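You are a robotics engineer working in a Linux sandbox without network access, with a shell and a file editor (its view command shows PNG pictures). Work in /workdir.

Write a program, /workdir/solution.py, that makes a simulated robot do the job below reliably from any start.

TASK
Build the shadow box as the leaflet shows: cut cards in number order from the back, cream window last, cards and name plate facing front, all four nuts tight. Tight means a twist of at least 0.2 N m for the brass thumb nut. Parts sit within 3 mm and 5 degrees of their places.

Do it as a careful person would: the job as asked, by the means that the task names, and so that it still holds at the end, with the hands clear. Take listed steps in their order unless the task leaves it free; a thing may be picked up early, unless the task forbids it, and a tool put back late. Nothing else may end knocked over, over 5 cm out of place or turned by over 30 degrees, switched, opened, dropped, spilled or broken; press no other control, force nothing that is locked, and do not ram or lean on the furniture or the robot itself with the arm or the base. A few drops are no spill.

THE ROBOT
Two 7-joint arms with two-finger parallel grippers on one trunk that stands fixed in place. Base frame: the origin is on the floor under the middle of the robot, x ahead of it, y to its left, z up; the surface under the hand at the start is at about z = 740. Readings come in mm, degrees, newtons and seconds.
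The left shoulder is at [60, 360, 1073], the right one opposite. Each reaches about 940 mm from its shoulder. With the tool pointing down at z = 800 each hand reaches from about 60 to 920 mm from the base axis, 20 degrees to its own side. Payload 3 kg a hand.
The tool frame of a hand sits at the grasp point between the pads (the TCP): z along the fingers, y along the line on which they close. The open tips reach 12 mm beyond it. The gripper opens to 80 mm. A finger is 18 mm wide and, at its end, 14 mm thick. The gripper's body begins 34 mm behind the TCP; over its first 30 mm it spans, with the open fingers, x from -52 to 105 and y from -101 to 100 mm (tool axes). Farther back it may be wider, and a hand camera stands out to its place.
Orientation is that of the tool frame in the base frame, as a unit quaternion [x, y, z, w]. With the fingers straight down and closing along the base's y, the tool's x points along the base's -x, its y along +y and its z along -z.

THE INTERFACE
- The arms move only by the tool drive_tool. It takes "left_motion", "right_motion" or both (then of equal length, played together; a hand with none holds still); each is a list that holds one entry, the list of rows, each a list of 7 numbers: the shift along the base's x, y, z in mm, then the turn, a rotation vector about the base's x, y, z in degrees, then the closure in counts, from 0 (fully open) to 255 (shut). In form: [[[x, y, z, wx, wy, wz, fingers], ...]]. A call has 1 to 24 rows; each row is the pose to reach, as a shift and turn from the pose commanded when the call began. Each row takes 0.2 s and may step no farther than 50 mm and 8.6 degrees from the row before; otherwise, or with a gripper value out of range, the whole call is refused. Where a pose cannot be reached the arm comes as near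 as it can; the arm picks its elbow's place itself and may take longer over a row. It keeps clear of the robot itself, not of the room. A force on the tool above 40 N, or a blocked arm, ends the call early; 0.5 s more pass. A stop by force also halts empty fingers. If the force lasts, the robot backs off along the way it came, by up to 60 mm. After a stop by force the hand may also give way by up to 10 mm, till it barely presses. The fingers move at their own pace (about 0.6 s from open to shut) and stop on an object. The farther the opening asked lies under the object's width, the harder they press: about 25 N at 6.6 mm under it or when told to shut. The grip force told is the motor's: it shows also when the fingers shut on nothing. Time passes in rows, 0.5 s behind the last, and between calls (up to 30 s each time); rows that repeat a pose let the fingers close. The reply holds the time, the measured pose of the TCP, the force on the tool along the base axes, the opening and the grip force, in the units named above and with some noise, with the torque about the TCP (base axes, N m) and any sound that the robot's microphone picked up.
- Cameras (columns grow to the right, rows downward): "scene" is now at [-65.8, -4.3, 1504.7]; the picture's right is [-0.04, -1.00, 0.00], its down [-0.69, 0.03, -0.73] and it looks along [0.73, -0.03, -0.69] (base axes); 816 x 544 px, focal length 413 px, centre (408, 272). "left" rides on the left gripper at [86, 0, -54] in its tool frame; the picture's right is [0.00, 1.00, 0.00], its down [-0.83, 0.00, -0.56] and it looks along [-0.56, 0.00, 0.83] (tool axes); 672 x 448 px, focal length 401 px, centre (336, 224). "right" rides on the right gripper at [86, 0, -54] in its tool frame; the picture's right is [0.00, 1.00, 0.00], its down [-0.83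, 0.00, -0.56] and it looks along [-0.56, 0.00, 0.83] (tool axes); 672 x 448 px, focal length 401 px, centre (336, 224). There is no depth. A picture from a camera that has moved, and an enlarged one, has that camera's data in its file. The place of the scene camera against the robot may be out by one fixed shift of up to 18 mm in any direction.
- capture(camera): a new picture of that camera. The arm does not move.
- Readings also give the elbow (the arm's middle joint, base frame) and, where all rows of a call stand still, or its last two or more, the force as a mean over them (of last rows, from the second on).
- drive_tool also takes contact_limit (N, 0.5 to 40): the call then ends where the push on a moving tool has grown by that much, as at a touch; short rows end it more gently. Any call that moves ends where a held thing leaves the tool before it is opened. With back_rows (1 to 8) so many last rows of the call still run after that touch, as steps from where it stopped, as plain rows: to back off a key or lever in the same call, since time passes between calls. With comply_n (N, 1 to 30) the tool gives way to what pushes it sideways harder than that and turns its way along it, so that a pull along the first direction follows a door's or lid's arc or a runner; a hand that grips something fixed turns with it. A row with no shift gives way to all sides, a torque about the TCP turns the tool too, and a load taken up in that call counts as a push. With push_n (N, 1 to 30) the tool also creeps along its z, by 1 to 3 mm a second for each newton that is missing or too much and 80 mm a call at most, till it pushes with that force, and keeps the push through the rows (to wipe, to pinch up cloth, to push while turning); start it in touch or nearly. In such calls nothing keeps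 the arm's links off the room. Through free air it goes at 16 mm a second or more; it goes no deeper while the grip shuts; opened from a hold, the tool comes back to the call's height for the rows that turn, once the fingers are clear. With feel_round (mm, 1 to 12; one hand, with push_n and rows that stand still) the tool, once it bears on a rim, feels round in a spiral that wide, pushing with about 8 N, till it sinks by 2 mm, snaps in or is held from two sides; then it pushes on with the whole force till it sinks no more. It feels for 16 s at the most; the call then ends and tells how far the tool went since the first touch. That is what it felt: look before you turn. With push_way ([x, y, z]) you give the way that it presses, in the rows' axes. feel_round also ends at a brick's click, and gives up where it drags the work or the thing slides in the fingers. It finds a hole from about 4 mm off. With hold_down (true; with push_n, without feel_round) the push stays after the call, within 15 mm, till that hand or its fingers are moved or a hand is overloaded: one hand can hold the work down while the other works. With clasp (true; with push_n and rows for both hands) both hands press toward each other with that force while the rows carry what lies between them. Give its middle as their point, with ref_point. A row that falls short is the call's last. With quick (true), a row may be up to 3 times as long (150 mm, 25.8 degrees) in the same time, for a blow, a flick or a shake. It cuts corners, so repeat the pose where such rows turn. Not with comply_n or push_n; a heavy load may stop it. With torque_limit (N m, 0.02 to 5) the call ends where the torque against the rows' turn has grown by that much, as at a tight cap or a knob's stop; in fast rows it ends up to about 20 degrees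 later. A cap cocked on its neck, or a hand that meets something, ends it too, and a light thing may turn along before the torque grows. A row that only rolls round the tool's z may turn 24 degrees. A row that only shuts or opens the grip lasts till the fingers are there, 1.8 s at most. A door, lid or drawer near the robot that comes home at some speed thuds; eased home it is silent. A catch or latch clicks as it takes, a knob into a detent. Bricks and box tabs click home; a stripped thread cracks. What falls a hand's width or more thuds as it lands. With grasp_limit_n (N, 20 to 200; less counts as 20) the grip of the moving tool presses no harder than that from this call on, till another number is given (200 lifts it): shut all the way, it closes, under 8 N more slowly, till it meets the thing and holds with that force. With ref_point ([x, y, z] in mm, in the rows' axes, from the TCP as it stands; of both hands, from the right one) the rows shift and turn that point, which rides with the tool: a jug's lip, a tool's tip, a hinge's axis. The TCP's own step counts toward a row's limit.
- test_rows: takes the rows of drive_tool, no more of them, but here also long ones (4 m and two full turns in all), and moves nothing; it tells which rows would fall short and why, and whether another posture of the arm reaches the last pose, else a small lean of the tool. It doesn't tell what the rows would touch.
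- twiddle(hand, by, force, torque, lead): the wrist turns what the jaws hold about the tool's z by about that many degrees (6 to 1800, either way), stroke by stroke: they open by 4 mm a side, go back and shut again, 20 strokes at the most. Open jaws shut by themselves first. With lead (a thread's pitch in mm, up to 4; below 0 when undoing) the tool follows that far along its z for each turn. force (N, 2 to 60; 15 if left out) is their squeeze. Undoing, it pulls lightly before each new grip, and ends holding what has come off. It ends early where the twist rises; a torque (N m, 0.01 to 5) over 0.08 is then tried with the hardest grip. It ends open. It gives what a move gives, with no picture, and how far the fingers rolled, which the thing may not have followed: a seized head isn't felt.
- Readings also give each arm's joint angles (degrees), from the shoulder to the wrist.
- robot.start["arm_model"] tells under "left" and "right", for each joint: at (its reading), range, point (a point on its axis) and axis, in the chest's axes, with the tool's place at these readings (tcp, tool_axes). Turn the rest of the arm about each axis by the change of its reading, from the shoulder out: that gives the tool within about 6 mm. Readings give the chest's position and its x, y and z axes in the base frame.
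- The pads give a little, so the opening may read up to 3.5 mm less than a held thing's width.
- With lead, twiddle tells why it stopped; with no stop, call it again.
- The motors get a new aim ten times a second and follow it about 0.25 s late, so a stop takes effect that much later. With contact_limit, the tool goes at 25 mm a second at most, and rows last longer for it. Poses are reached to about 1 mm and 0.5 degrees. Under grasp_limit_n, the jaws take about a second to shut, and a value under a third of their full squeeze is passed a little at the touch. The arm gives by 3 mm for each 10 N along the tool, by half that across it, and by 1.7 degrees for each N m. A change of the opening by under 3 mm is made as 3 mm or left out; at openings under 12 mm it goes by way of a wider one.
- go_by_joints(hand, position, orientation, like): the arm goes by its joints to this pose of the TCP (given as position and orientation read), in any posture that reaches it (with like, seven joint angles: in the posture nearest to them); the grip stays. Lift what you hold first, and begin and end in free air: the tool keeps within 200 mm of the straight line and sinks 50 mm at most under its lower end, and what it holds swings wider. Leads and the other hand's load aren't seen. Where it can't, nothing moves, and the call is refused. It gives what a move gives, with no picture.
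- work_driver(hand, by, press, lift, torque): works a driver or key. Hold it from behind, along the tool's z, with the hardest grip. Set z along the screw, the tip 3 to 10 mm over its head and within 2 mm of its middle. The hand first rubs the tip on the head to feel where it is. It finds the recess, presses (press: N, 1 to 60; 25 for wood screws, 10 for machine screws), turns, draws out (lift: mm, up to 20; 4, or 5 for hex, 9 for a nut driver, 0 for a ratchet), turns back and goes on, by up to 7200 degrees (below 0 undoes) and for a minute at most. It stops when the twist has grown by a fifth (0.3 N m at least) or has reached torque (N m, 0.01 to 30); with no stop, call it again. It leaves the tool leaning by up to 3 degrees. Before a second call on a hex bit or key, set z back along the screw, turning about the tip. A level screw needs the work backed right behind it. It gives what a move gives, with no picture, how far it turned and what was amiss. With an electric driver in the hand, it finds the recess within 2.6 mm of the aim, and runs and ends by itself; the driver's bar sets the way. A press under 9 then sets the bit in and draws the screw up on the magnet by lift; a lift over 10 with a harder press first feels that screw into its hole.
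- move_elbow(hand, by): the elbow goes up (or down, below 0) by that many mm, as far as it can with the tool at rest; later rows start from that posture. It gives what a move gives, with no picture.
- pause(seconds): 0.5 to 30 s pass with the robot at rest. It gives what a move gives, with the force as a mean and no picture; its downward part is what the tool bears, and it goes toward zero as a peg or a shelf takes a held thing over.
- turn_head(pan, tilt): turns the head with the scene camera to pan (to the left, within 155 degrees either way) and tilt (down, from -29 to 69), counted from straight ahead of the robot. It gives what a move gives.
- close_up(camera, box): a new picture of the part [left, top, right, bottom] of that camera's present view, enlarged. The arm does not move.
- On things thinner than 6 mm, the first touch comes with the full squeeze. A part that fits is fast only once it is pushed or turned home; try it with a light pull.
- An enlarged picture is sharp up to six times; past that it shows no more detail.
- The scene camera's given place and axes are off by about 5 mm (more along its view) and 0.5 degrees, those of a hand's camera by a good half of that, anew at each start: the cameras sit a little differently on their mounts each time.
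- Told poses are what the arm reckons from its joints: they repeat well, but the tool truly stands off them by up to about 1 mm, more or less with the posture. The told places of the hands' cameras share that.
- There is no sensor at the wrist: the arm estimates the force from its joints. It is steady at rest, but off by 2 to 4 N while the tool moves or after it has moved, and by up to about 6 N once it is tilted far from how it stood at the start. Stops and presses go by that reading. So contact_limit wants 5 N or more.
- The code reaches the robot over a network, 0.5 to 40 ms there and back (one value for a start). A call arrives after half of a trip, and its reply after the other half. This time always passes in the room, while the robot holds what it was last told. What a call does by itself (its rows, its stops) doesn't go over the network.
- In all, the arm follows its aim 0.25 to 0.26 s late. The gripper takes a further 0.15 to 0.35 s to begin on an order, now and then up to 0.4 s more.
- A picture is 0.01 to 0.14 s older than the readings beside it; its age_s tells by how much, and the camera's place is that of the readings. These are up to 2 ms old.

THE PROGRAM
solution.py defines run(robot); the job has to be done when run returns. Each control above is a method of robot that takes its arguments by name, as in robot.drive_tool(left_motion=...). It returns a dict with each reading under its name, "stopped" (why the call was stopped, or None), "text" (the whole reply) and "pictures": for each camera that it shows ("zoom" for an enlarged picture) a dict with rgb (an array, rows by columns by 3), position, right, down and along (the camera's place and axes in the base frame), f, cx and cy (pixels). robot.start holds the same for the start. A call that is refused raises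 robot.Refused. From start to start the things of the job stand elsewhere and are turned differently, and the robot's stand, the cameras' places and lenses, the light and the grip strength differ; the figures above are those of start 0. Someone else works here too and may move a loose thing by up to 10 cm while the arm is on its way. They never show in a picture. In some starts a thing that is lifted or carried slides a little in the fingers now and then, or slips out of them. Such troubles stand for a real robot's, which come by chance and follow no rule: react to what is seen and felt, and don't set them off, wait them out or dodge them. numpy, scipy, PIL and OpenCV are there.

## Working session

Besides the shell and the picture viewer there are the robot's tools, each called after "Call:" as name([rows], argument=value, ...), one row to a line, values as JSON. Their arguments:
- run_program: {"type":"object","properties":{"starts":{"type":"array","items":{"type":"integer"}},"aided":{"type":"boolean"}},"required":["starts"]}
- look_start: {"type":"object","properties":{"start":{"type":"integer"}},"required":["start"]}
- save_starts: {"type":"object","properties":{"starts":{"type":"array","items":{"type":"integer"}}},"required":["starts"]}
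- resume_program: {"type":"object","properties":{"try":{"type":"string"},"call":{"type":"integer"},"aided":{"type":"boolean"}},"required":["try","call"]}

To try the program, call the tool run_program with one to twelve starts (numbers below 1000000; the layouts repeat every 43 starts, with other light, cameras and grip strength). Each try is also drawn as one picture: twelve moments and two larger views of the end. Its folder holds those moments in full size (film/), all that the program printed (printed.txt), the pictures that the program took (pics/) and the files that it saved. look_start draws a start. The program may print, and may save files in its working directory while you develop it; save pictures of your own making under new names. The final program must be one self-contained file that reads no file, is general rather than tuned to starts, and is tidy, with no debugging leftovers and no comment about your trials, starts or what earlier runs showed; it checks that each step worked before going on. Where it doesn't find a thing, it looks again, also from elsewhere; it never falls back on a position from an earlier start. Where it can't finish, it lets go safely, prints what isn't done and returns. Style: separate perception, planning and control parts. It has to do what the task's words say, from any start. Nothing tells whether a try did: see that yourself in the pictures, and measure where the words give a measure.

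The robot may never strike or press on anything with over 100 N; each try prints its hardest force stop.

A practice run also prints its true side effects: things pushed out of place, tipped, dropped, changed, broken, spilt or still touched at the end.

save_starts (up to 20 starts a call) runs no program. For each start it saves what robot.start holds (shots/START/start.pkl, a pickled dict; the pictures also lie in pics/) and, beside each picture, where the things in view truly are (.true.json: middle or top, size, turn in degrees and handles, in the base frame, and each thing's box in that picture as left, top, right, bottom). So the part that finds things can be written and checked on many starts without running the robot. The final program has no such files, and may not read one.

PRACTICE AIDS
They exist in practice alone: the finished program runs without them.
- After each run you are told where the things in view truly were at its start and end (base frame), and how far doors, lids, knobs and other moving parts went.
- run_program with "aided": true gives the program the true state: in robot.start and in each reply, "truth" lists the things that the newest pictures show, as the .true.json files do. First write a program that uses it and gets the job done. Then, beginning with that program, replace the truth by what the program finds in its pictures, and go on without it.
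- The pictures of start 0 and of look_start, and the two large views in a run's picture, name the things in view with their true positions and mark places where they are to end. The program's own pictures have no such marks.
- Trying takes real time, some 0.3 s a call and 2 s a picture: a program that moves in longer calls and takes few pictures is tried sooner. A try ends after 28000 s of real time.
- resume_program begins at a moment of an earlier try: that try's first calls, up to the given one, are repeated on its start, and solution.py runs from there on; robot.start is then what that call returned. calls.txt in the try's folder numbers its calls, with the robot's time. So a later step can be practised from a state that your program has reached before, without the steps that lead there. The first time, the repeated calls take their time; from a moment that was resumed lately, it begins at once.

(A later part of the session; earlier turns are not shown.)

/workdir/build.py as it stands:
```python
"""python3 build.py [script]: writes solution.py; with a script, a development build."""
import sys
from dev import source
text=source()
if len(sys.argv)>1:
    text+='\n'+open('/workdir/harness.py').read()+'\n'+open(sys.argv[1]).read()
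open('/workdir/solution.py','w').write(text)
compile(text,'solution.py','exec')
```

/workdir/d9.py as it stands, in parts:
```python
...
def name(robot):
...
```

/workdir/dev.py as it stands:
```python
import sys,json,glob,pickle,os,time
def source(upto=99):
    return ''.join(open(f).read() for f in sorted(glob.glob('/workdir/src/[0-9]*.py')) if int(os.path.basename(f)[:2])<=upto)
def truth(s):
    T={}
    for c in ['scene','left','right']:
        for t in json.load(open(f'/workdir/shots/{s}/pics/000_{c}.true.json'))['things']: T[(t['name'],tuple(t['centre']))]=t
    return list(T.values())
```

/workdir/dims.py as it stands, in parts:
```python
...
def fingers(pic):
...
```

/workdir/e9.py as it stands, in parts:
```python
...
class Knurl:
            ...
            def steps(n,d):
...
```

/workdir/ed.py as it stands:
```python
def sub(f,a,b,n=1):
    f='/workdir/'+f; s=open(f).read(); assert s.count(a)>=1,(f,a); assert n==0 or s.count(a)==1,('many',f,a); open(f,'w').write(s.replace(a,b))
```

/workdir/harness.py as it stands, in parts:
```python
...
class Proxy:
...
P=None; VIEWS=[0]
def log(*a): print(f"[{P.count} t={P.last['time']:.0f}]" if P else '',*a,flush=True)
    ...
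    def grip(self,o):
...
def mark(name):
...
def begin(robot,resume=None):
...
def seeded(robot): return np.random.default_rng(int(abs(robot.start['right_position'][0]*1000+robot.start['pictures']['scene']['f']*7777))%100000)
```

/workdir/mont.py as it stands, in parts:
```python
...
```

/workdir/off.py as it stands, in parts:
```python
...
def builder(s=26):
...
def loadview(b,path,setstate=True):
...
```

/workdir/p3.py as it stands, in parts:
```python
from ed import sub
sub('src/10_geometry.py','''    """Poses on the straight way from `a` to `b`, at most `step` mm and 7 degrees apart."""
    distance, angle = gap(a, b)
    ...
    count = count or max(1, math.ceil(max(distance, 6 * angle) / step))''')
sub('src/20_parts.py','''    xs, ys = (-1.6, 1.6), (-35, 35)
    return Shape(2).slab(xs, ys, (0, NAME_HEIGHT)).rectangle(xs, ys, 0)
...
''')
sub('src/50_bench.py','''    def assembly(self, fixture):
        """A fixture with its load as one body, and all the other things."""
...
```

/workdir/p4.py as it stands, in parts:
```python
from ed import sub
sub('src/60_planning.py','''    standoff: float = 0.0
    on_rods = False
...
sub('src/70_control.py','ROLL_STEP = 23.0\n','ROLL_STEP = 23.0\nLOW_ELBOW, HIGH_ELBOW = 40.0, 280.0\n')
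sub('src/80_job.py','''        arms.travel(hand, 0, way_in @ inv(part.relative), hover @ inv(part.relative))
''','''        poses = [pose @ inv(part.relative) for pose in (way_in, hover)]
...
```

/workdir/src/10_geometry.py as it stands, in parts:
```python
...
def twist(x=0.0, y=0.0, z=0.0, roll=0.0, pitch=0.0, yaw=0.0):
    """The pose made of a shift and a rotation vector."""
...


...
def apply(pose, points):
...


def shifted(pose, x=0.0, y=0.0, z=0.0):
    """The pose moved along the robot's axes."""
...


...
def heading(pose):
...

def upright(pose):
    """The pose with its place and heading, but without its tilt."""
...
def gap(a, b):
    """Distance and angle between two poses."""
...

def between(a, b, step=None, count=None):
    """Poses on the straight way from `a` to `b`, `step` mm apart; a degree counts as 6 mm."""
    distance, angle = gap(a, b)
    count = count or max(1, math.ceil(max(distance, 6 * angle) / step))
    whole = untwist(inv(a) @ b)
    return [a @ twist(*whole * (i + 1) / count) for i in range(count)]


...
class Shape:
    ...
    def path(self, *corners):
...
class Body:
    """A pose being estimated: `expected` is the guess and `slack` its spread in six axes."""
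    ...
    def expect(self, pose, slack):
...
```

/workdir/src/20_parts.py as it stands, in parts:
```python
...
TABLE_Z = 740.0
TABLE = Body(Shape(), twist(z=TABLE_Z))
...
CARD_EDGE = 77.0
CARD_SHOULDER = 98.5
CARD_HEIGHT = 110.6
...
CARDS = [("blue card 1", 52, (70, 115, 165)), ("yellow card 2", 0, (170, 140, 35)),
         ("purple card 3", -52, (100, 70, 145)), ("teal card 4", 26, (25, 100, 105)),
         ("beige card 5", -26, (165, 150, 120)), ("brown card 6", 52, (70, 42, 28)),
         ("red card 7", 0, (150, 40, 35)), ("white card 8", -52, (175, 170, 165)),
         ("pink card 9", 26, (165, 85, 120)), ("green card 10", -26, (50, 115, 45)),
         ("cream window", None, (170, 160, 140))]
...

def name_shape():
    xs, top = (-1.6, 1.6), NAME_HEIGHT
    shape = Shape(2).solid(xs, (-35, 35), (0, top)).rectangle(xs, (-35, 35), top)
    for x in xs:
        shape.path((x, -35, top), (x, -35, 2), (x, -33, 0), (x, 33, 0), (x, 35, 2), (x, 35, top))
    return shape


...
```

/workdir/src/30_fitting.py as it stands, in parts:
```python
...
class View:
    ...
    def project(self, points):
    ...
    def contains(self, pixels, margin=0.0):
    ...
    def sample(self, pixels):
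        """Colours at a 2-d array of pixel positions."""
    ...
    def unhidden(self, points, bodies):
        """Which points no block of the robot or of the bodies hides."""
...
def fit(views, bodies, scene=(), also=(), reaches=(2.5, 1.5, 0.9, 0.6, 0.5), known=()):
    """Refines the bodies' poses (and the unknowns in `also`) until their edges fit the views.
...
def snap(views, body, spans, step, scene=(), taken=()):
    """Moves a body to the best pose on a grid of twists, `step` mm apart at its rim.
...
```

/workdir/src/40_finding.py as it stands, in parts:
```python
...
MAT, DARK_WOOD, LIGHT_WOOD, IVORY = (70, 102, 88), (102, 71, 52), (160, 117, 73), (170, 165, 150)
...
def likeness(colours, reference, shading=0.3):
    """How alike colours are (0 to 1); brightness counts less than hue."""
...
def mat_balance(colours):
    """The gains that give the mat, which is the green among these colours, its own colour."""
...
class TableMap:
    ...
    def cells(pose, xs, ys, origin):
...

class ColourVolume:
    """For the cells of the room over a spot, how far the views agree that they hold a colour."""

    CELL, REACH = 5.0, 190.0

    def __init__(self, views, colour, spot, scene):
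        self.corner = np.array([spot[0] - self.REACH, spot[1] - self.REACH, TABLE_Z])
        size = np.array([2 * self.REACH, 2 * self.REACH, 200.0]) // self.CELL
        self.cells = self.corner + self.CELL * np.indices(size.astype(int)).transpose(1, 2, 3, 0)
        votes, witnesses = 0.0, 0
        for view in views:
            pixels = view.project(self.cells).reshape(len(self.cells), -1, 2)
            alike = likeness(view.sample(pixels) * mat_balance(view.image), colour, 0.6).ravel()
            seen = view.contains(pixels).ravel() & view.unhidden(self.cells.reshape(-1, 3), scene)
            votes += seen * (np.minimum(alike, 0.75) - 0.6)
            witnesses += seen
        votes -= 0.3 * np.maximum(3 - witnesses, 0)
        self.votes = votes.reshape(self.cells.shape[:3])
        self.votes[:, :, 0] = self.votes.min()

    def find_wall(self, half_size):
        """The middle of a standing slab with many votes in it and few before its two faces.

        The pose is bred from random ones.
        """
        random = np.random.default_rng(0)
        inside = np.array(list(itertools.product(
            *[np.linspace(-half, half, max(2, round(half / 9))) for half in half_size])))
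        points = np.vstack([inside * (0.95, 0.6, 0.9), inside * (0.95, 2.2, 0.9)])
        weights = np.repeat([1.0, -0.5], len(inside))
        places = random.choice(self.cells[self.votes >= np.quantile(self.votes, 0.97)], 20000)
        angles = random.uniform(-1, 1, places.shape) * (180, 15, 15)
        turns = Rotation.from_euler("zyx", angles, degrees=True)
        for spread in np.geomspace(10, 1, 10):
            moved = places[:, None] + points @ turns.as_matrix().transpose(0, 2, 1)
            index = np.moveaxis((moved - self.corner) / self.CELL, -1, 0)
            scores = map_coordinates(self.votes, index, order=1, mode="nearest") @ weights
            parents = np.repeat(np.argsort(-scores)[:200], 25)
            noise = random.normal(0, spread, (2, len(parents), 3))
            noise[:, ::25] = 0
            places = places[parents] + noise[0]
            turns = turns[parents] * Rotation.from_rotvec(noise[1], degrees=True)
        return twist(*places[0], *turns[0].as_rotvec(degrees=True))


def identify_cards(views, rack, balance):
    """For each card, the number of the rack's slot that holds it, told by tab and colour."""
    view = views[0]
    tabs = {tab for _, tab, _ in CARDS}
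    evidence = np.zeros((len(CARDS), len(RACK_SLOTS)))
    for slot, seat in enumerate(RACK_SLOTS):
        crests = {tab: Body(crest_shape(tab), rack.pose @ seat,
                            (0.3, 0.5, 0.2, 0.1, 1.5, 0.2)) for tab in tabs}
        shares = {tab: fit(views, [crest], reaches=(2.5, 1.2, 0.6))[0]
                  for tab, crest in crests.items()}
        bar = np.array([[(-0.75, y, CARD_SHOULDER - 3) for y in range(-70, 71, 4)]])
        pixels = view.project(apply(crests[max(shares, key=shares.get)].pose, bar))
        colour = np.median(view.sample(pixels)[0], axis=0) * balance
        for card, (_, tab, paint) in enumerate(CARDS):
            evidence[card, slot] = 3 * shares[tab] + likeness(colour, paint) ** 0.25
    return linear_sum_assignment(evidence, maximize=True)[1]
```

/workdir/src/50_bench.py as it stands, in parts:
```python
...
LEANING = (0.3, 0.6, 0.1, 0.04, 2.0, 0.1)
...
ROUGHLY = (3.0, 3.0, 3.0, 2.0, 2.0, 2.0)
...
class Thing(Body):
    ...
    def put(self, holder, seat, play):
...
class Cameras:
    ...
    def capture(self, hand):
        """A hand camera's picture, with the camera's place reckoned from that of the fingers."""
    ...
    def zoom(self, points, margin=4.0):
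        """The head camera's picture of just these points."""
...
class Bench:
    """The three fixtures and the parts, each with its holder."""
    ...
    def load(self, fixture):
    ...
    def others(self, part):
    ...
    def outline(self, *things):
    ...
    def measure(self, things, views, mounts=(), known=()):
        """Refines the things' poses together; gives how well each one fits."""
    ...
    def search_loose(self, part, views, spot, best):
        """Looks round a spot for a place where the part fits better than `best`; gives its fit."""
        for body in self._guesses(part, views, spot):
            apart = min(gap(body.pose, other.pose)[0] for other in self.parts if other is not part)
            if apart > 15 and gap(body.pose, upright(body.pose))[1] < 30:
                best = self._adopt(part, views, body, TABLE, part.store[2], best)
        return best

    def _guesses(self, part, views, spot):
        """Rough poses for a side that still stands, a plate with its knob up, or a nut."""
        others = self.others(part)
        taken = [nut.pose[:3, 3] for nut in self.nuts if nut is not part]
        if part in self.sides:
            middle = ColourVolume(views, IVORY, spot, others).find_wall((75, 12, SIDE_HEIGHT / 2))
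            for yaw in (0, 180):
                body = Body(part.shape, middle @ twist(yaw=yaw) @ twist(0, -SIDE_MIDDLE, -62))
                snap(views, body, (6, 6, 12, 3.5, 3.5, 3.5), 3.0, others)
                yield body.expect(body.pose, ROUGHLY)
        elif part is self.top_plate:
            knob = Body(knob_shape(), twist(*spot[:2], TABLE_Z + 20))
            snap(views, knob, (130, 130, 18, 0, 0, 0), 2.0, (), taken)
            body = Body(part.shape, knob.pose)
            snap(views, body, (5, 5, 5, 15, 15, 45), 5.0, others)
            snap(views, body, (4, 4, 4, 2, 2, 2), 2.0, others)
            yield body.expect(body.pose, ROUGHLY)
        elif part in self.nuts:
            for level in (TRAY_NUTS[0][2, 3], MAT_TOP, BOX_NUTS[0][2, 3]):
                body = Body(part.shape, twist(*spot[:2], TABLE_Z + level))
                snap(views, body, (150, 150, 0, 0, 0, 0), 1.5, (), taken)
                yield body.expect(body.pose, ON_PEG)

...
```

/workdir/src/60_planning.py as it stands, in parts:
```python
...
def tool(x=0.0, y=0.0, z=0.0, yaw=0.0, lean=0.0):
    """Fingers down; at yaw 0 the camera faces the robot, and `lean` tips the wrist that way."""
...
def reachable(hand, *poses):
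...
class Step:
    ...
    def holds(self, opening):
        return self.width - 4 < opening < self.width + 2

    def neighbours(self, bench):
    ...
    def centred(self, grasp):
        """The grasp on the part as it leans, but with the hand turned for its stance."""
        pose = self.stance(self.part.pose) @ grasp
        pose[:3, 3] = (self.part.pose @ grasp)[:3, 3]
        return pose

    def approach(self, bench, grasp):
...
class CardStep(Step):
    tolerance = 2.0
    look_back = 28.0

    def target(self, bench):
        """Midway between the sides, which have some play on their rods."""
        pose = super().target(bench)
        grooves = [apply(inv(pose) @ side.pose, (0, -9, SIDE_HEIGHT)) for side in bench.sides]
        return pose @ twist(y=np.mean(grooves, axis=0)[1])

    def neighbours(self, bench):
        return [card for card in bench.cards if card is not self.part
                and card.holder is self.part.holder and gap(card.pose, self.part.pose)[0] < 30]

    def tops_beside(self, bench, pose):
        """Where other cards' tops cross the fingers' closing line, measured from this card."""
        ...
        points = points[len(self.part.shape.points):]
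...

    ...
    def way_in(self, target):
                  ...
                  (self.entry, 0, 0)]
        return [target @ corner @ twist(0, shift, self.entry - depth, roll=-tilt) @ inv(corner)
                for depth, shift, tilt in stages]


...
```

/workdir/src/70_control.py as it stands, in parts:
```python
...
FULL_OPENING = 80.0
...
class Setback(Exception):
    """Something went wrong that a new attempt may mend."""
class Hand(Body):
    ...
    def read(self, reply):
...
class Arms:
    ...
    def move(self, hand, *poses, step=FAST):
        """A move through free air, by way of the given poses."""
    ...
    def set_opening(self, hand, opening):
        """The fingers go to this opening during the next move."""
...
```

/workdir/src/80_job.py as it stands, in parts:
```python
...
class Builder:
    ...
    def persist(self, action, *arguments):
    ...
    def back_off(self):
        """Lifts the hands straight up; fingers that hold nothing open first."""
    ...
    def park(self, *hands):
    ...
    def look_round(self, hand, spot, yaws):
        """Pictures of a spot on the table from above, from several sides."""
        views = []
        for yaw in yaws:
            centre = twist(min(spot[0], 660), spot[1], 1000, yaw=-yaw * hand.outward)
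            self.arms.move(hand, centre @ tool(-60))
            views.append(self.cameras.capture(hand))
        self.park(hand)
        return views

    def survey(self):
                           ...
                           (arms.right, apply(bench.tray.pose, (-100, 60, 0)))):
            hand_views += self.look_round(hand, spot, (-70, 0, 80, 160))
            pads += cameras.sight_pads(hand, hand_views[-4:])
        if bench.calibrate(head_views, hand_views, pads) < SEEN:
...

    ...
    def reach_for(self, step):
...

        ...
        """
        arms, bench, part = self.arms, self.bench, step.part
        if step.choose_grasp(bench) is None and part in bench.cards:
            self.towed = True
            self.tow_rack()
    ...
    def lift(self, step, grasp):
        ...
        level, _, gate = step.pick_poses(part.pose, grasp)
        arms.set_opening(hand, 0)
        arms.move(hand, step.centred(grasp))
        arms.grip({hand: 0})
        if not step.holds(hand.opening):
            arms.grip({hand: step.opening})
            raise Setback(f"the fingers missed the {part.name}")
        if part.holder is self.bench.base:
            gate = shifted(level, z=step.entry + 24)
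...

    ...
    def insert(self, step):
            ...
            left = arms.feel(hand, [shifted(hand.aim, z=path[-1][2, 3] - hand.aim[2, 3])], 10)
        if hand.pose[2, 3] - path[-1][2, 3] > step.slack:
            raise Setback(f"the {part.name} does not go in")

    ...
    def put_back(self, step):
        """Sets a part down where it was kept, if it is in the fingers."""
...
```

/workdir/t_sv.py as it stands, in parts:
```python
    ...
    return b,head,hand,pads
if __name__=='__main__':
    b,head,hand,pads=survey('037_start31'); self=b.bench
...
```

```bash
cd /workdir; cp -r src src_old4; python3 - <<'E'
from ed import sub
s=open('src/40_finding.py').read()
a=s.index('class ColourVolume:'); b=s.index('def identify_cards')
new='''class ColourVolume:
    """For the cells of the room over a spot, how many views show a colour there.

    Lines of sight that end on one of the `lookalikes` do not count.
    """

    CELL, REACH = 5.0, 190.0

    def __init__(self, views, colour, spot, scene, lookalikes=()):
        self.random = np.random.default_rng(0)
        self.corner = np.array([spot[0] - self.REACH, spot[1] - self.REACH, TABLE_Z - self.CELL])
        self.size = int(2 * self.REACH / self.CELL), int(2 * self.REACH / self.CELL), 40
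        self.cells = self.corner + self.CELL * np.indices(self.size).reshape(3, -1).T
        self.votes, self.witnesses = 0.0, 0
        for view in views:
            eye, pixels = view.pose[:3, 3], view.project(self.cells)
            colours = view.sample(pixels.reshape(self.size[0], -1, 2)) * mat_balance(view.image)
            seen = view.contains(pixels) & view.unhidden(self.cells, scene)
            seen &= view.unhidden(eye + 3 * (self.cells - eye), lookalikes)
            self.votes += seen * np.minimum(likeness(colours, colour, 0.6).ravel(), 0.75)
            self.witnesses += seen

    def breed(self, votes, points, weights, places, turns):
        """The pose, bred from the given ones, in which the weighted points gather most votes."""
        for spread in np.geomspace(10, 1, 10):
            moved = places[:, None] + points @ turns.as_matrix().transpose(0, 2, 1)
            index = np.moveaxis((moved - self.corner) / self.CELL, -1, 0)
            scores = map_coordinates(votes.reshape(self.size), index, order=1, mode="nearest")
            parents = np.repeat(np.argsort(-scores @ weights)[:200], 25)
            noise = self.random.normal(0, spread, (2, len(parents), 3))
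            noise[:, ::25] = 0
            places = places[parents] + noise[0]
            turns = turns[parents] * Rotation.from_rotvec(noise[1], degrees=True)
        return twist(*places[0], *turns[0].as_rotvec(degrees=True))

    def find_wall(self, half_size):
        """The middle of a standing slab with many votes in it and few before its two faces."""
        votes = self.votes - 0.6 * self.witnesses - 0.3 * np.maximum(3 - self.witnesses, 0)
        votes[self.cells[:, 2] <= TABLE_Z] = votes.min()
        inside = np.array(list(itertools.product(
            *[np.linspace(-half, half, max(2, round(half / 9))) for half in half_size])))
        points = np.vstack([inside * (0.95, 0.6, 0.9), inside * (0.95, 2.2, 0.9)])
        places = self.random.choice(self.cells[votes >= np.quantile(votes, 0.97)], 20000)
        angles = self.random.uniform(-1, 1, places.shape) * (180, 15, 15)
        return self.breed(votes, points, np.repeat([1.0, -0.5], len(inside)), places,
                          Rotation.from_euler("zyx", angles, degrees=True))

    def find_card(self, tab):
        """The pose of a card, standing or lying, with many votes on its rim and few round it."""
        count, middle = 60000, np.array([0, 0, CARD_SHOULDER / 2])
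        inside, outside = card_border(tab, -4) - middle, card_border(tab, 7) - middle
        leans = np.clip(self.random.uniform(-120, 120, count), -90, 90)
        yaws = self.random.standard_cauchy(count) * (8 + np.abs(leans) / 3)
        turns = Rotation.from_euler("yz", np.c_[leans, yaws], degrees=True)
        likely = self.cells[np.argsort(-self.votes)[:1500]]
        places = self.random.choice(likely, count) - turns.apply(self.random.choice(inside, count))
        weights = np.repeat([1.0, -0.7], len(inside))
        pose = self.breed(self.votes, np.vstack([inside, outside]), weights, places, turns)
        return pose @ twist(*-middle)


'''
open('src/40_finding.py','w').write(s[:a]+new+s[b:])
sub('src/20_parts.py','''def name_shape():''','''def card_border(tab, margin):
    """Points in a card's plane that follow its outline, `margin` mm outside it."""
    top = CARD_HEIGHT if tab is None else CARD_SHOULDER
    points = [(0, side * (CARD_EDGE + margin), z)
              for side in (-1, 1) for z in np.linspace(6, top - 6, 8)]
    for y in range(-65, 66, 13):
        on_tab = tab is not None and abs(y - tab) < 18
        crest = (0, tab + (y - tab) / 2.5, CARD_HEIGHT + margin) if on_tab else (0, y, top + margin)
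        points += [crest, (0, y, -margin)]
    return np.array(points)


def name_shape():''')
sub('src/50_bench.py','''            if apart > 15 and gap(body.pose, upright(body.pose))[1] < 30:
''','''            if part in self.cards or apart > 15 and gap(body.pose, upright(body.pose))[1] < 30:
''')
sub('src/50_bench.py','''        """Rough poses for a side that still stands, a plate with its knob up, or a nut."""
''','''        """Rough poses for a card, a side that still stands, a plate with its knob up, or a nut."""
''')
sub('src/50_bench.py','''        if part in self.sides:
            middle = ColourVolume''','''        if part in self.cards:
            _, tab, paint = CARDS[self.cards.index(part)]
            paints = zip(self.cards + self.sides, [paint for *_, paint in CARDS] + [IVORY] * 2)
            alike = [other for other, colour in paints
                     if other is not part and likeness(colour, paint) > 0.2]
            body = Body(part.shape, ColourVolume(views, paint, spot, others, alike).find_card(tab))
            snap(views, body, (4, 4, 4, 2, 3, 2), 2.0, others)
            yield body.expect(body.pose, ROUGHLY)
        elif part in self.sides:
            middle = ColourVolume''')
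sub('src/60_planning.py','''        return self.width - 4 < opening < self.width + 2
''','''        return max(self.width - 4, self.width / 2.5) < opening < self.width + 2
''')
sub('src/60_planning.py','''        pose = self.stance(self.part.pose) @ grasp
        pose[:3, 3] = (self.part.pose @ grasp)[:3, 3]
        return pose
''','''        pose, pads = self.stance(self.part.pose) @ grasp, (0, 0, 6)
        return shifted(pose, *apply(self.part.pose @ grasp, pads) - apply(pose, pads))
''')
sub('src/60_planning.py','''    look_back = 28.0

    def target''','''    look_back = 28.0

    def stance(self, pose):
        """A card that leans is stood upright by the fingers."""
        return upright(pose)

    def choose_grasp(self, bench):
        return super().choose_grasp(bench) if tilt(self.part.pose) < 40 else None

    def target''')
sub('src/10_geometry.py','''def between(a, b''','''def tilt(pose):
    return math.degrees(math.acos(np.clip(pose[2, 2], -1, 1)))


def between(a, b''')
sub('src/60_planning.py','''        return [target @ corner @ twist(0, shift, self.entry - depth, roll=-tilt) @ inv(corner)
                for depth, shift, tilt in stages]''','''        return [target @ corner @ twist(0, shift, self.entry - depth, roll=-roll) @ inv(corner)
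                for depth, shift, roll in stages]''')
sub('src/50_bench.py','gap(body.pose, upright(body.pose))[1] < 30','tilt(body.pose) < 30')
sub('src/80_job.py','''        arms.set_opening(hand, 0)
        arms.move(hand, step.centred(grasp))
        arms.grip({hand: 0})
        if not step.holds(hand.opening):
            arms.grip({hand: step.opening})
''','''        pinch = step.centred(grasp)
        if part.holder is TABLE:
            pinch = level
            arms.move(hand, pinch, step=5)
        arms.set_opening(hand, 0)
        arms.move(hand, pinch)
        arms.grip({hand: 0})
        if not step.holds(hand.opening):
            part.lost = True
            arms.grip({hand: step.opening})
''')
sub('src/80_job.py','''        if hand.pose[2, 3] - path[-1][2, 3] > step.slack:
''','''        if not step.holds(hand.opening):
            raise Setback(f"the {part.name} has left the fingers")
        if hand.pose[2, 3] - path[-1][2, 3] > step.slack:
''')
sub('src/80_job.py','''        if step.choose_grasp(bench) is None and part in bench.cards:
''','''        if step.choose_grasp(bench) is None and part in bench.cards and part.holder is bench.rack:
''')
E
python3 - <<'E'
import pickle
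d=pickle.load(open('/workdir/runs/053_start100/v/0145_scene.pkl','rb'))
print(d['state']['count'],d['state']['hands']['left'][1],d['state']['hands']['left'][3])
pickle.dump(d['state'],open('/workdir/runs/053_start100/mark_slip.pkl','wb'))
d=pickle.load(open('/workdir/runs/053_start46/v/0151_scene.pkl','rb'))
print(d['state']['count'],d['state']['hands']['left'][1],d['state']['hands']['left'][3])
pickle.dump(d['state'],open('/workdir/runs/053_start46/mark_slip.pkl','wb'))
import glob
for r in ('100','46'):
  print([pickle.load(open(f,'rb'))['state']['hands']['left'][3] for f in sorted(glob.glob(f'/workdir/runs/053_start{r}/v/01[4-7]*.pkl'))])
import json
print([t for t in (lambda j:j if isinstance(j,list) else j.get('things',j))(json.load(open(glob.glob('/workdir/shots/26/pics/*scene*.true.json')[0]))) if 'purple' in t['name']])
E
```

```text
145 255 0.0
151 255 0.0
[0.0, 0.0, 0.0, 0.0, 0.0, 0.0, 0.0, 0.0, 0.0, 0.0, 0.0, 0.0, 0.0, 0.0, 0.0, 0.0]
[12.9, 12.9, 12.9, 12.9, 0.0, 0.0, 0.0, 12.9, 12.9, 12.9, 12.9, 1.1, 1.1]
[{'name': 'purple cut card', 'centre': [667.0, 87.0, 807.0], 'size': [154.0, 2.0, 111.0], 'yaw': -90.0, 'tilt': 2, 'foot_top_z': [752.0, 863.0], 'box': [200, 340, 270, 378]}]
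```

```bash
cd /workdir; cat > drops.py <<'E'
ATTEMPTS=4
def drop_cards(b,rng,first,low=15,high=200,share=1.0):
    out=[]; plan={}
    _l=Builder.lift
    def lift(self,step,grasp):
        i=self.steps.index(step)
        if i in plan:
            d=plan.pop(i); P.drop=step.hand.name,d,step.width; log('will drop',step.part.name,'after',round(d))
        return _l(self,step,grasp)
    Builder.lift=lift
    _s=Builder.search
    def search(self,step):
        word=step.part.name.split()[0]
        t=[t for t in P.capture(camera='scene').get('truth',[]) if word in t['name']]
        t=(t[0]['centre'],t[0]['yaw'],t[0]['tilt']) if t else None
        mark(f'lost{self.steps.index(step)}_{P.count}')
        try: _s(self,step)
        finally:
            p=step.part
            out.append(f'   {P.count} {word} truth {t} found {None if p.lost else (apply(p.pose,(0,0,55.3)).round(),round(heading(p.pose)),round(tilt(p.pose)),getattr(p.holder,"name","table"))}'); log('RESULT',out[-1])
    Builder.search=search
    for i in range(first,13):
        step=b.steps[i]; d=None
        if not step.part.lost and rng.random()<share: plan[i]=d=rng.uniform(low,high)
        try: b.persist(b.install,step); out.append(f'{step.part.name} drop {d and round(d)} ok')
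        except Setback as s:
            out.append(f'{step.part.name} drop {d and round(d)} FAILED {s}'); mark(f'fail{i}'); b.back_off(); b.put_back(step); b.park(*b.arms.hands)
            b.cameras.zoom(b.bench.outline(b.bench.rack),30)
            if sum('FAILED' in x for x in out)>=3: break
        P.drop=None
    print(*out,sep='\n')
E
cat drops.py > e10.py; cat >> e10.py <<'E'
def run(robot):
    b=begin(robot,'053_start100/mark_slip.pkl'); b.back_off()
    try: drop_cards(b,np.random.default_rng(1),4)
    except Exception: traceback.print_exc(file=sys.stdout)
E
python3 build.py e10.py; python3 lint.py | head -3; sed -n 143,147p runs/053_start100/calls.txt
```

```text
undefined: set()
143 235.8 s drive_tool
144 237.1 s drive_tool
145 237.1 s capture
146 237.8 s drive_tool
147 238.6 s drive_tool
```

Call:
resume_program(try="053_start100", call=145, aided=true)

```text
start 100: the program ran to its end; ended at 786 s after 319 calls; force stops 0; side effects: none; picture: runs/054_start100/film.png
truly, at the start (base frame, mm): shadow box base middle [664.0, -85.0, 814.0], turned -7.0 degrees; grooved side middle [715.0, 72.0, 808.0], turned 90.0 degrees; grooved side middle [714.0, -465.0, 814.0], turned -89.0 degrees; blue cut card middle [787.0, 187.0, 807.0], turned -90.0 degrees; yellow cut card middle [622.0, 187.0, 807.0], turned -90.0 degrees; purple cut card middle [717.0, 187.0, 807.0], turned -90.0 degrees; teal cut card middle [835.0, 187.0, 807.0], turned -90.0 degrees; beige cut card middle [670.0, 187.0, 807.0], turned -90.0 degrees; brown cut card middle [764.0, 187.0, 807.0], turned -90.0 degrees; red cut card middle [599.0, 187.0, 807.0], turned -90.0 degrees; white cut card middle [693.0, 187.0, 807.0], turned -90.0 degrees;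 pink cut card middle [811.0, 187.0, 807.0], turned -90.0 degrees; green cut card middle [646.0, 187.0, 808.0], turned -90.0 degrees; cream window card middle [740.0, 187.0, 808.0], turned -90.0 degrees; clear top plate middle [759.0, -333.0, 784.0], turned -89.0 degrees; brass name plate middle [606.0, -336.0, 769.0], turned -89.0 degrees
truly, at the end (base frame, mm): shadow box base middle [480.0, -89.0, 814.0], turned -89.0 degrees; grooved side middle [486.0, -5.0, 818.0], turned 91.0 degrees; grooved side middle [488.0, -173.0, 818.0], turned -89.0 degrees; blue cut card middle [542.0, -89.0, 817.0], turned -89.0 degrees; yellow cut card middle [531.0, -88.0, 817.0], turned -89.0 degrees; purple cut card middle [716.0, 164.0, 819.0], turned -92.0 degrees; teal cut card middle [757.0, 169.0, 819.0], turned -92.0 degrees; beige cut card middle [635.0, 201.0, 821.0], turned -92.0 degrees; brown cut card middle [747.0, 183.0, 807.0], turned -92.0 degrees; red cut card middle [584.0, 188.0, 807.0], turned -92.0 degrees; white cut card middle [678.0, 185.0, 807.0], turned -92.0 degrees; pink cut card middle [796.0, 181.0, 807.0], turned -92.0 degrees; green cut card middle [629.0, 186.0, 807.0], turned -92.0 degrees; cream window card middle [729.0, 183.0, 807.0], turned -92.0 degrees; clear top plate middle [759.0, -333.0, 784.0], turned -89.0 degrees; brass name plate middle [606.0, -336.0, 769.0], turned -89.0 degrees
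able [ 685.71 -351.87  769.94   -1.63  -17.77   -0.05] support 0.59 best 0.40 -> 0.40
[449 t=762] measure ['0442_scene', '0444_left', '0446_left', '0448_left'] sway [ 0.06  0.19 -0.18] [ 0.15 -0.25  0.39]
       beige card 5 0.51 [ 0.24 -0.09 -0.18  0.03 -2.84 -0.1 ]
       base 0.94 [0.18 0.14 0.   0.   0.   0.01]
       rack 0.92 [0.2  0.26 0.   0.   0.   0.05]
       tray 0.86 [-0.04 -0.09  0.    0.    0.   -0.11]
[449 t=762] _adopt beige card 5 base [497.9  -87.65 803.22   0.38  -0.49   0.93] support 0.81 best 0.51 -> 0.81
[449 t=762] _adopt beige card 5 table [616.65 198.77 764.83  -1.18   6.98  -2.32] support 0.46 best 0.81 -> 0.81
[449 t=762] RESULT    449 beige truth ([635.0, 201.0, 821.0], -92.0, 9) found (array([497., -88., 859.]), 1, 1, 'base')
[452 t=773] track base () ['0451_scene', '0452_left'] 0.78 [487.51 -88.67   0.56] moved [-0.16 -0.02 -0.05] 0.4s
[452 t=773] measure ['0451_scene', '0452_left'] sway [-0.04  0.17 -0.03] [ 0.21 -0.14  0.32]
       beige card 5 0.63 [-0.19  0.    0.04  0.03  0.21  0.11]
       base 0.99 [-0.03 -0.06  0.    0.    0.    0.01]
[454 t=777] feel limit 8 left 0.2 force [-1.4 -0.4  1.9] at [ 497.  -114.   915.8]
[457 t=779] grip [(0.0, 25.0)]
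[459 t=781] MARK fail6
[459 t=781] SETBACK the fingers missed the beige card 5
   160 purple truth ([729.0, 168.0, 819.0], -90.0, 17) found (array([520., -88., 829.]), 0, 1, 'base')
   184 purple truth ([729.0, 168.0, 819.0], -90.0, 17) found (array([712., 166., 832.]), 3, 14, 'table')
   208 purple truth ([729.0, 168.0, 819.0], -90.0, 17) found (array([520., -88., 830.]), 0, 1, 'base')
   240 purple truth ([729.0, 168.0, 819.0], -90.0, 17) found (array([521., -87., 829.]), 1, 1, 'base')
purple card 3 drop None FAILED the fingers missed the purple card 3
   292 teal truth ([757.0, 169.0, 819.0], -92.0, 17) found (array([510., -90., 841.]), 1, 2, 'base')
   324 teal truth ([757.0, 169.0, 819.0], -92.0, 17) found (array([512., -88., 830.]), 0, 3, 'base')
   349 teal truth ([757.0, 169.0, 819.0], -92.0, 17) found (array([511., -89., 830.]), 0, 3, 'base')
teal card 4 drop 191 FAILED the teal card 4 is not in its place
   385 beige truth ([635.0, 201.0, 821.0], -92.0, 9) found (array([501., -88., 855.]), 1, 0, 'base')
   417 beige truth ([635.0, 201.0, 821.0], -92.0, 9) found (array([498., -88., 857.]), 1, 0, 'base')
   449 beige truth ([635.0, 201.0, 821.0], -92.0, 9) found (array([497., -88., 859.]), 1, 1, 'base')
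beige card 5 drop 191 FAILED the fingers missed the beige card 5
```

```bash
cd /workdir; grep -E "measure \['[0-9]+_scene', '[0-9]+_left', '|_adopt|RESULT" runs/054_start100/printed.txt | cut -c1-170 | head -32; python3 mont.py /tmp/m1.png 2 1.0 $(ls runs/054_start100/o/*_m.jpg | head -4)
```

```text
[160 t=256] measure ['0153_scene', '0155_left', '0157_left', '0159_left'] sway [-0.02  0.21 -0.06] [ 0.43 -0.42  0.71]
[160 t=256] _adopt purple card 3 base [521.04 -87.52 774.14   0.01  -0.75   0.22] support 1.00 best 0.40 -> 1.00
[160 t=256] RESULT    160 purple truth ([729.0, 168.0, 819.0], -90.0, 17) found (array([520., -88., 829.]), 0, 1, 'base')
[184 t=293] measure ['0176_scene', '0178_left', '0180_left', '0182_left'] sway [-0.25 -0.04 -0.29] [-0.15 -0.04  0.04]
[184 t=293] _adopt purple card 3 base [519.87 -86.36 785.69   1.03   0.68   1.37] support 0.43 best 0.46 -> 0.46
[184 t=293] _adopt purple card 3 table [698.32 166.69 778.53   0.95  14.05   2.85] support 0.70 best 0.46 -> 0.70
[184 t=293] RESULT    184 purple truth ([729.0, 168.0, 819.0], -90.0, 17) found (array([712., 166., 832.]), 3, 14, 'table')
[208 t=333] measure ['0201_scene', '0203_left', '0205_left', '0207_left'] sway [ 0.07  0.26 -0.25] [-0.01  0.05  0.45]
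[208 t=333] _adopt purple card 3 base [521.15 -88.43 775.04  -0.35  -0.85   0.4 ] support 0.89 best 0.36 -> 0.88
[208 t=333] _adopt purple card 3 table [717.6  168.92 769.76   0.65  14.07  -0.34] support 0.69 best 0.88 -> 0.88
[208 t=333] RESULT    208 purple truth ([729.0, 168.0, 819.0], -90.0, 17) found (array([520., -88., 830.]), 0, 1, 'base')
[232 t=377] measure ['0224_scene', '0226_left', '0228_left', '0230_left'] sway [-0.12  0.17 -0.58] [ 0.08  0.04 -0.  ]
[232 t=377] _adopt purple card 3 base [519.82 -87.44 785.14   0.31   0.96   0.81] support 0.48 best 0.51 -> 0.51
[232 t=377] _adopt purple card 3 table [750.4  172.69 772.35   4.55 -56.2    5.59] support 0.54 best 0.51 -> 0.51
[240 t=396] measure ['0233_scene', '0235_left', '0237_left', '0239_left'] sway [-0.13  0.19  0.27] [ 0.08 -0.14  0.53]
[240 t=396] _adopt purple card 3 base [521.99 -87.2  773.68  -0.14  -0.75   0.59] support 0.96 best 0.35 -> 0.96
[240 t=396] RESULT    240 purple truth ([729.0, 168.0, 819.0], -90.0, 17) found (array([521., -87., 829.]), 1, 1, 'base')
[292 t=474] measure ['0284_scene', '0286_left', '0288_left', '0290_left'] sway [ 0.21  0.33 -0.2 ] [-0.09 -0.39  0.58]
[292 t=474] _adopt teal card 4 base [512.02 -89.4  785.83   0.23  -1.72   0.9 ] support 0.80 best 0.26 -> 0.80
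[292 t=474] _adopt teal card 4 table [764.58 181.19 768.66   0.25 -16.45   2.86] support 0.46 best 0.80 -> 0.80
[292 t=474] RESULT    292 teal truth ([757.0, 169.0, 819.0], -92.0, 17) found (array([510., -90., 841.]), 1, 2, 'base')
[316 t=513] measure ['0308_scene', '0310_left', '0312_left', '0314_left'] sway [-0.03  0.22 -0.37] [-0.12 -0.33  0.22]
[316 t=513] _adopt teal card 4 base [510.42 -89.51 787.65  -0.78  -0.09  -0.06] support 0.48 best 0.38 -> 0.38
[316 t=513] _adopt teal card 4 table [612.72 116.91 925.99   0.11  -0.1   -5.14] support 0.57 best 0.38 -> 0.38
[324 t=531] measure ['0317_scene', '0319_left', '0321_left', '0323_left'] sway [ 0.22  0.27 -0.34] [-0.14 -0.27  0.8 ]
[324 t=531] _adopt teal card 4 base [514.26 -87.94 774.35  -0.37  -2.68   0.21] support 0.81 best 0.36 -> 0.81
[324 t=531] _adopt teal card 4 table [656.58 239.8  920.28   1.14   0.66   1.8 ] support 0.42 best 0.81 -> 0.81
[324 t=531] RESULT    324 teal truth ([757.0, 169.0, 819.0], -92.0, 17) found (array([512., -88., 830.]), 0, 3, 'base')
[341 t=568] measure ['0333_scene', '0335_left', '0337_left', '0339_left'] sway [-0.22  0.14 -0.53] [-0.18  0.05  0.3 ]
[341 t=568] _adopt teal card 4 base [510.84 -89.6  787.37  -0.94   0.17  -0.19] support 0.46 best 0.35 -> 0.35
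[341 t=568] _adopt teal card 4 table [ 700.84  173.5   853.65 -127.57    2.77 -123.83] support 0.46 best 0.35 -> 0.35
[349 t=586] measure ['0342_scene', '0344_left', '0346_left', '0348_left'] sway [ 0.26  0.31 -0.42] [-0.28 -0.48  0.52]
```

View /tmp/m1.png

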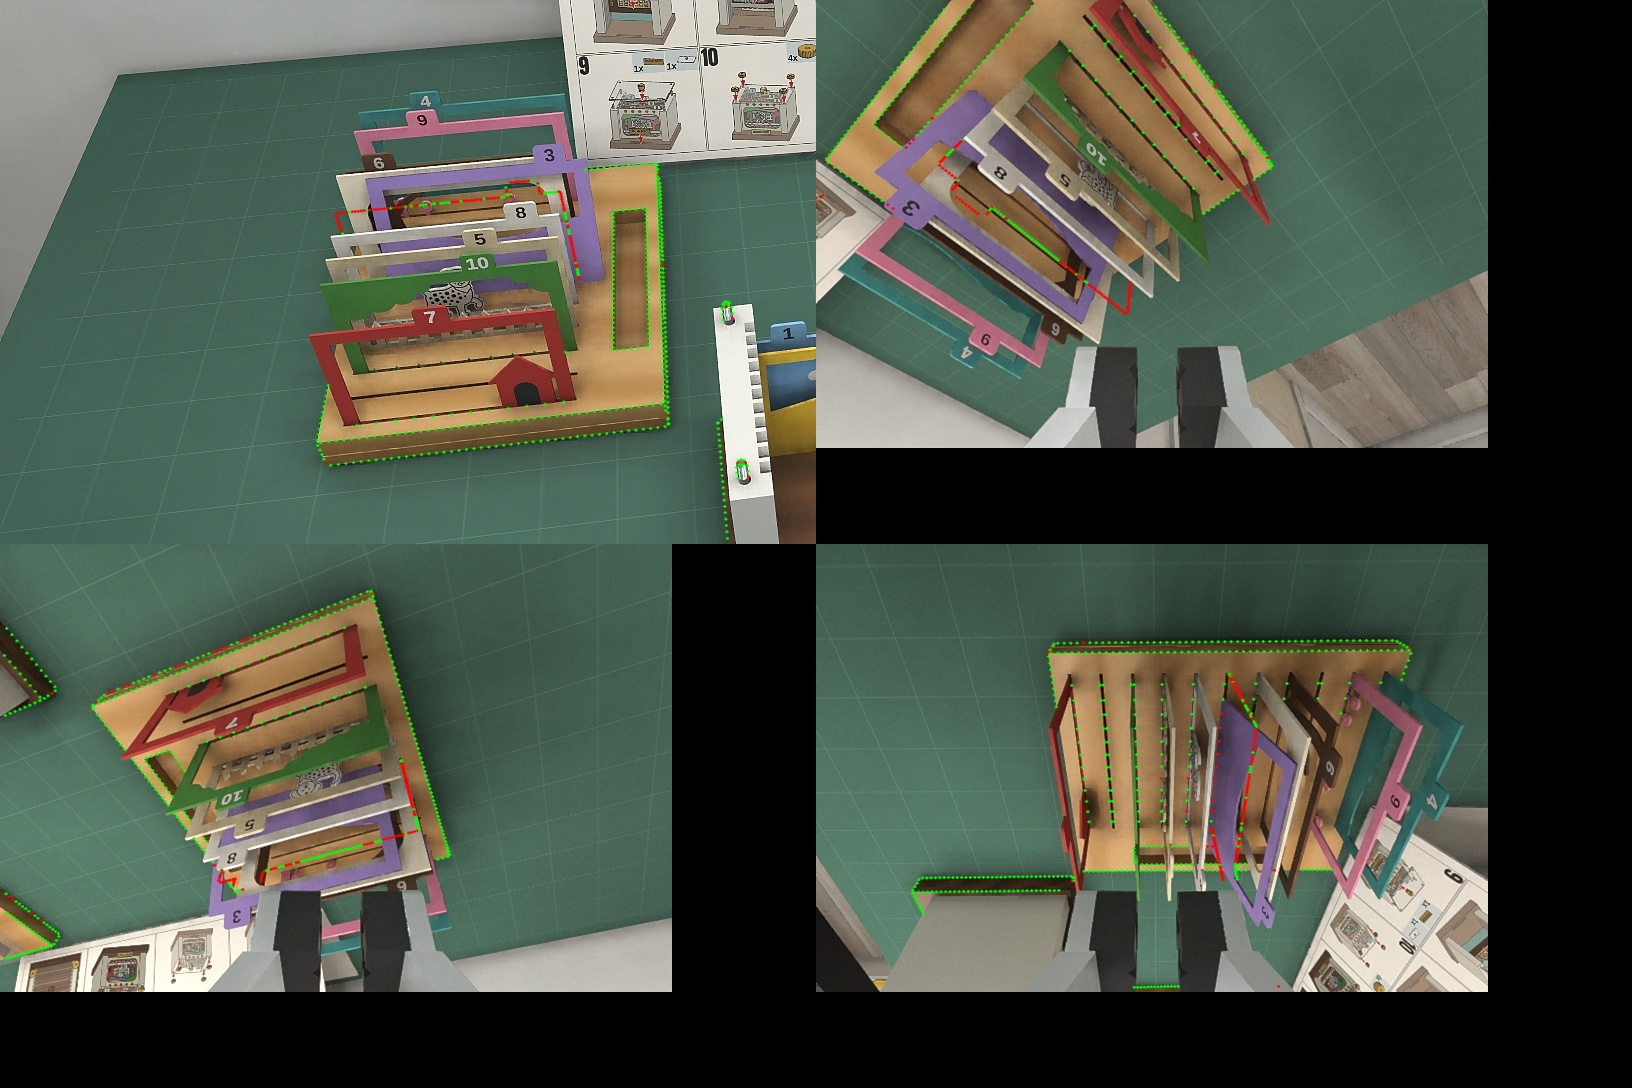

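```bash
cd /workdir; cat > t_card.py <<'E'
from off import *
import re,glob,ast
def cases(pattern):
    out=[]
    for run in sorted(glob.glob(pattern)):
        L=open(run+'/printed.txt').read().split('\n'); pend=[]
        for l in L:
            m=re.match(r"\[\d+ t=\d+\] (?:measure|hunt) (\['\d+_scene'(?:, '\d+_left'){3,}\])",l)
            if m and (not pend or pend[-1]!=m.group(1)): pend.append(m.group(1))
            m=re.search(r'RESULT\s+\d+ (\w+) truth (\(.*?\)|None) found',l)
            if m:
                for k,p in enumerate(pend): out.append((run,ast.literal_eval(p),m.group(1),ast.literal_eval(m.group(2)),k))
                pend=[]
    return out
def load(c):
    b=builder(); vs=[loadview(b,f'{c[0]}/v/{t}.pkl') for t in c[1]]
    card=[x for x in b.bench.cards if x.name.startswith(c[2])][0]
    return b,vs,card
if __name__=='__main__':
    C=cases('runs/054*'); rows=[]
    for c in [C[0],[x for x in C if x[2]=='teal'][0],[x for x in C if x[2]=='beige'][0]]:
        b,vs,card=load(c); _,tab,paint=CARDS[b.bench.cards.index(card)]
        top=np.hstack([cv2.resize(v.image,(480,320)) for v in vs]); 
        lk=np.hstack([cv2.resize(likeness(v.image*mat_balance(v.image),paint,0.6),(480,320)) for v in vs])
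        rows+=[top[:,:,::-1]*0.45+np.dstack([lk*0,lk*0,lk*0])+lk[...,None]*200]
        print(c[2],c[3],[mat_balance(v.image) for v in vs])
    cv2.imwrite('/tmp/m1.png',np.vstack(rows).clip(0,255))
E
python3 t_card.py
```

```text
purple ([729.0, 168.0, 819.0], -90.0, 17) [array([1.03, 1.03, 1.02]), array([0.99, 1.01, 1.04]), array([0.99, 1.02, 1.05]), array([1.09, 1.11, 1.13])]
teal ([757.0, 169.0, 819.0], -92.0, 17) [array([1.01, 1.02, 1.01]), array([1.15, 1.16, 1.19]), array([0.99, 1.01, 1.04]), array([0.81, 0.84, 0.85])]
beige ([635.0, 201.0, 821.0], -92.0, 9) [array([0.97, 0.98, 0.97]), array([0.97, 1.  , 1.02]), array([1.08, 1.1 , 1.13]), array([0.91, 0.93, 0.95])][ WARN:0@0.750] global loadsave.cpp:1063 imwrite_ Unsupported depth image for selected encoder is fallbacked to CV_8U.
```

View /tmp/m1.png

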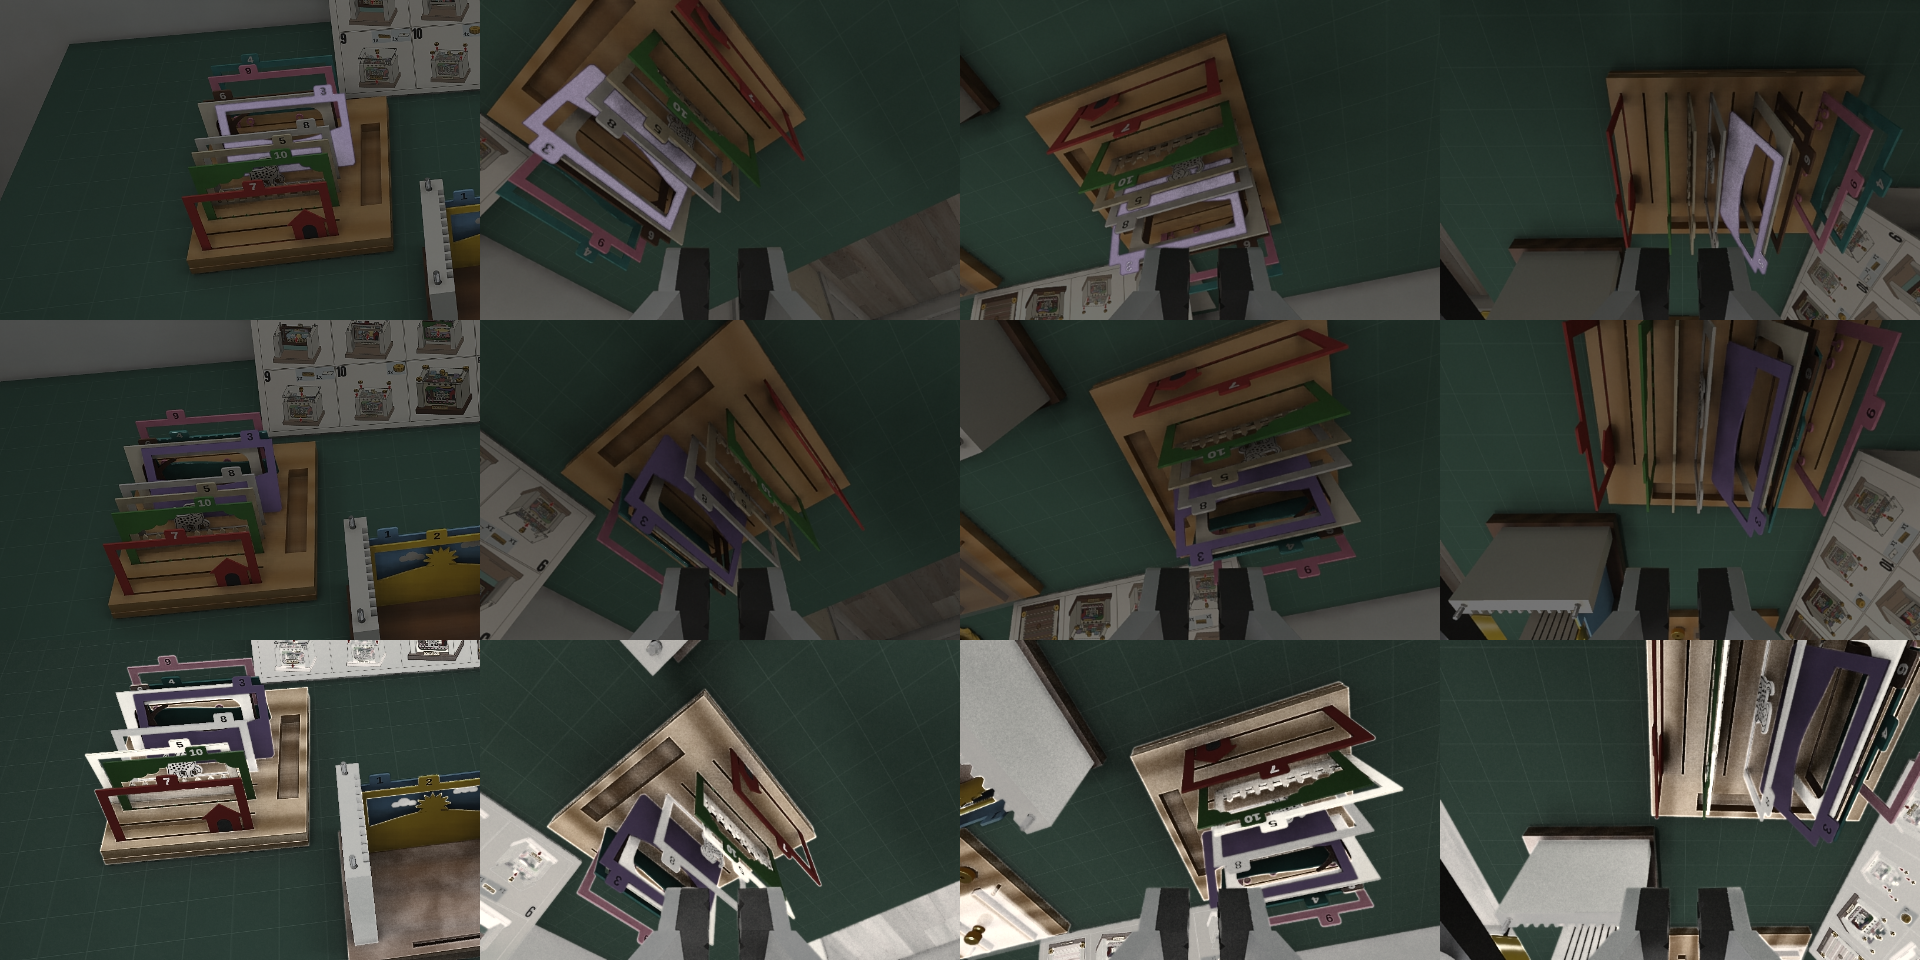

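```bash
cd /workdir; python3 - <<'E'
from ed import sub
sub('src/80_job.py','''        views = []
        for yaw in yaws:
            centre = twist(min(spot[0], 660), spot[1], 1000, yaw=-yaw * hand.outward)
            self.arms.move(hand, centre @ tool(-60))
''','''        views = []
        self.arms.set_opening(hand, FULL_OPENING)
        for yaw in yaws:
            pose = twist(*spot[:2], 1000, yaw=-yaw * hand.outward) @ tool(-60)
            while not reachable(hand, pose) and pose[0, 3] > 300:
                pose = shifted(pose, x=-20)
            self.arms.move(hand, pose)
''')
sub('src/80_job.py','''            hand_views += self.look_round(hand, spot, (-70, 0, 80, 160))
''','''            hand_views += self.look_round(hand, (min(spot[0], 660), spot[1]), (-70, 0, 80, 160))
''')
E
cat drops.py > e11.py; cat >> e11.py <<'E'
def aided_search(self,part,views,spot,seat,entry):
    word=part.name.split()[0]; log('hunt',[v.tag for v in views])
    self.measure(self.fixtures,views)
    t=[t for t in P.capture(camera='scene').get('truth',[]) if word in t['name']]
    if not t: return 0
    t=t[0]; found=[]
    for s in (1,-1):
        pose=twist(*t['centre'],yaw=t['yaw']+90)@twist(pitch=s*t['tilt'])@twist(z=-55.3)
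        body=Body(part.shape,pose,(1,1,1,3,1,1)); found.append((fit(views,[body],self.others(part))[0],s,body.pose))
    share,s,pose=max(found,key=lambda x:x[0]); log('signs',[round(f[0],2) for f in found],t['foot_top_z'])
    pickle.dump(pose,open(f'v/{views[0].tag}_true.pk','wb'))
    if gap(pose,part.store[0].pose@part.store[1])[0]<4: part.put(*part.store)
    else: part.put(TABLE,inv(TABLE.pose)@pose,LEANING)
    return 1
Bench.search=aided_search
def run(robot):
    b=begin(robot)
    try:
        b.persist(b.survey); b.persist(b.bring_base)
        for s in b.steps[:2]: b.persist(b.install,s)
        drop_cards(b,seeded(robot),2,15,190,0.8)
    except Exception: traceback.print_exc(file=sys.stdout)
E
python3 build.py e11.py; python3 lint.py | head -3
```

```text
undefined: set()
```

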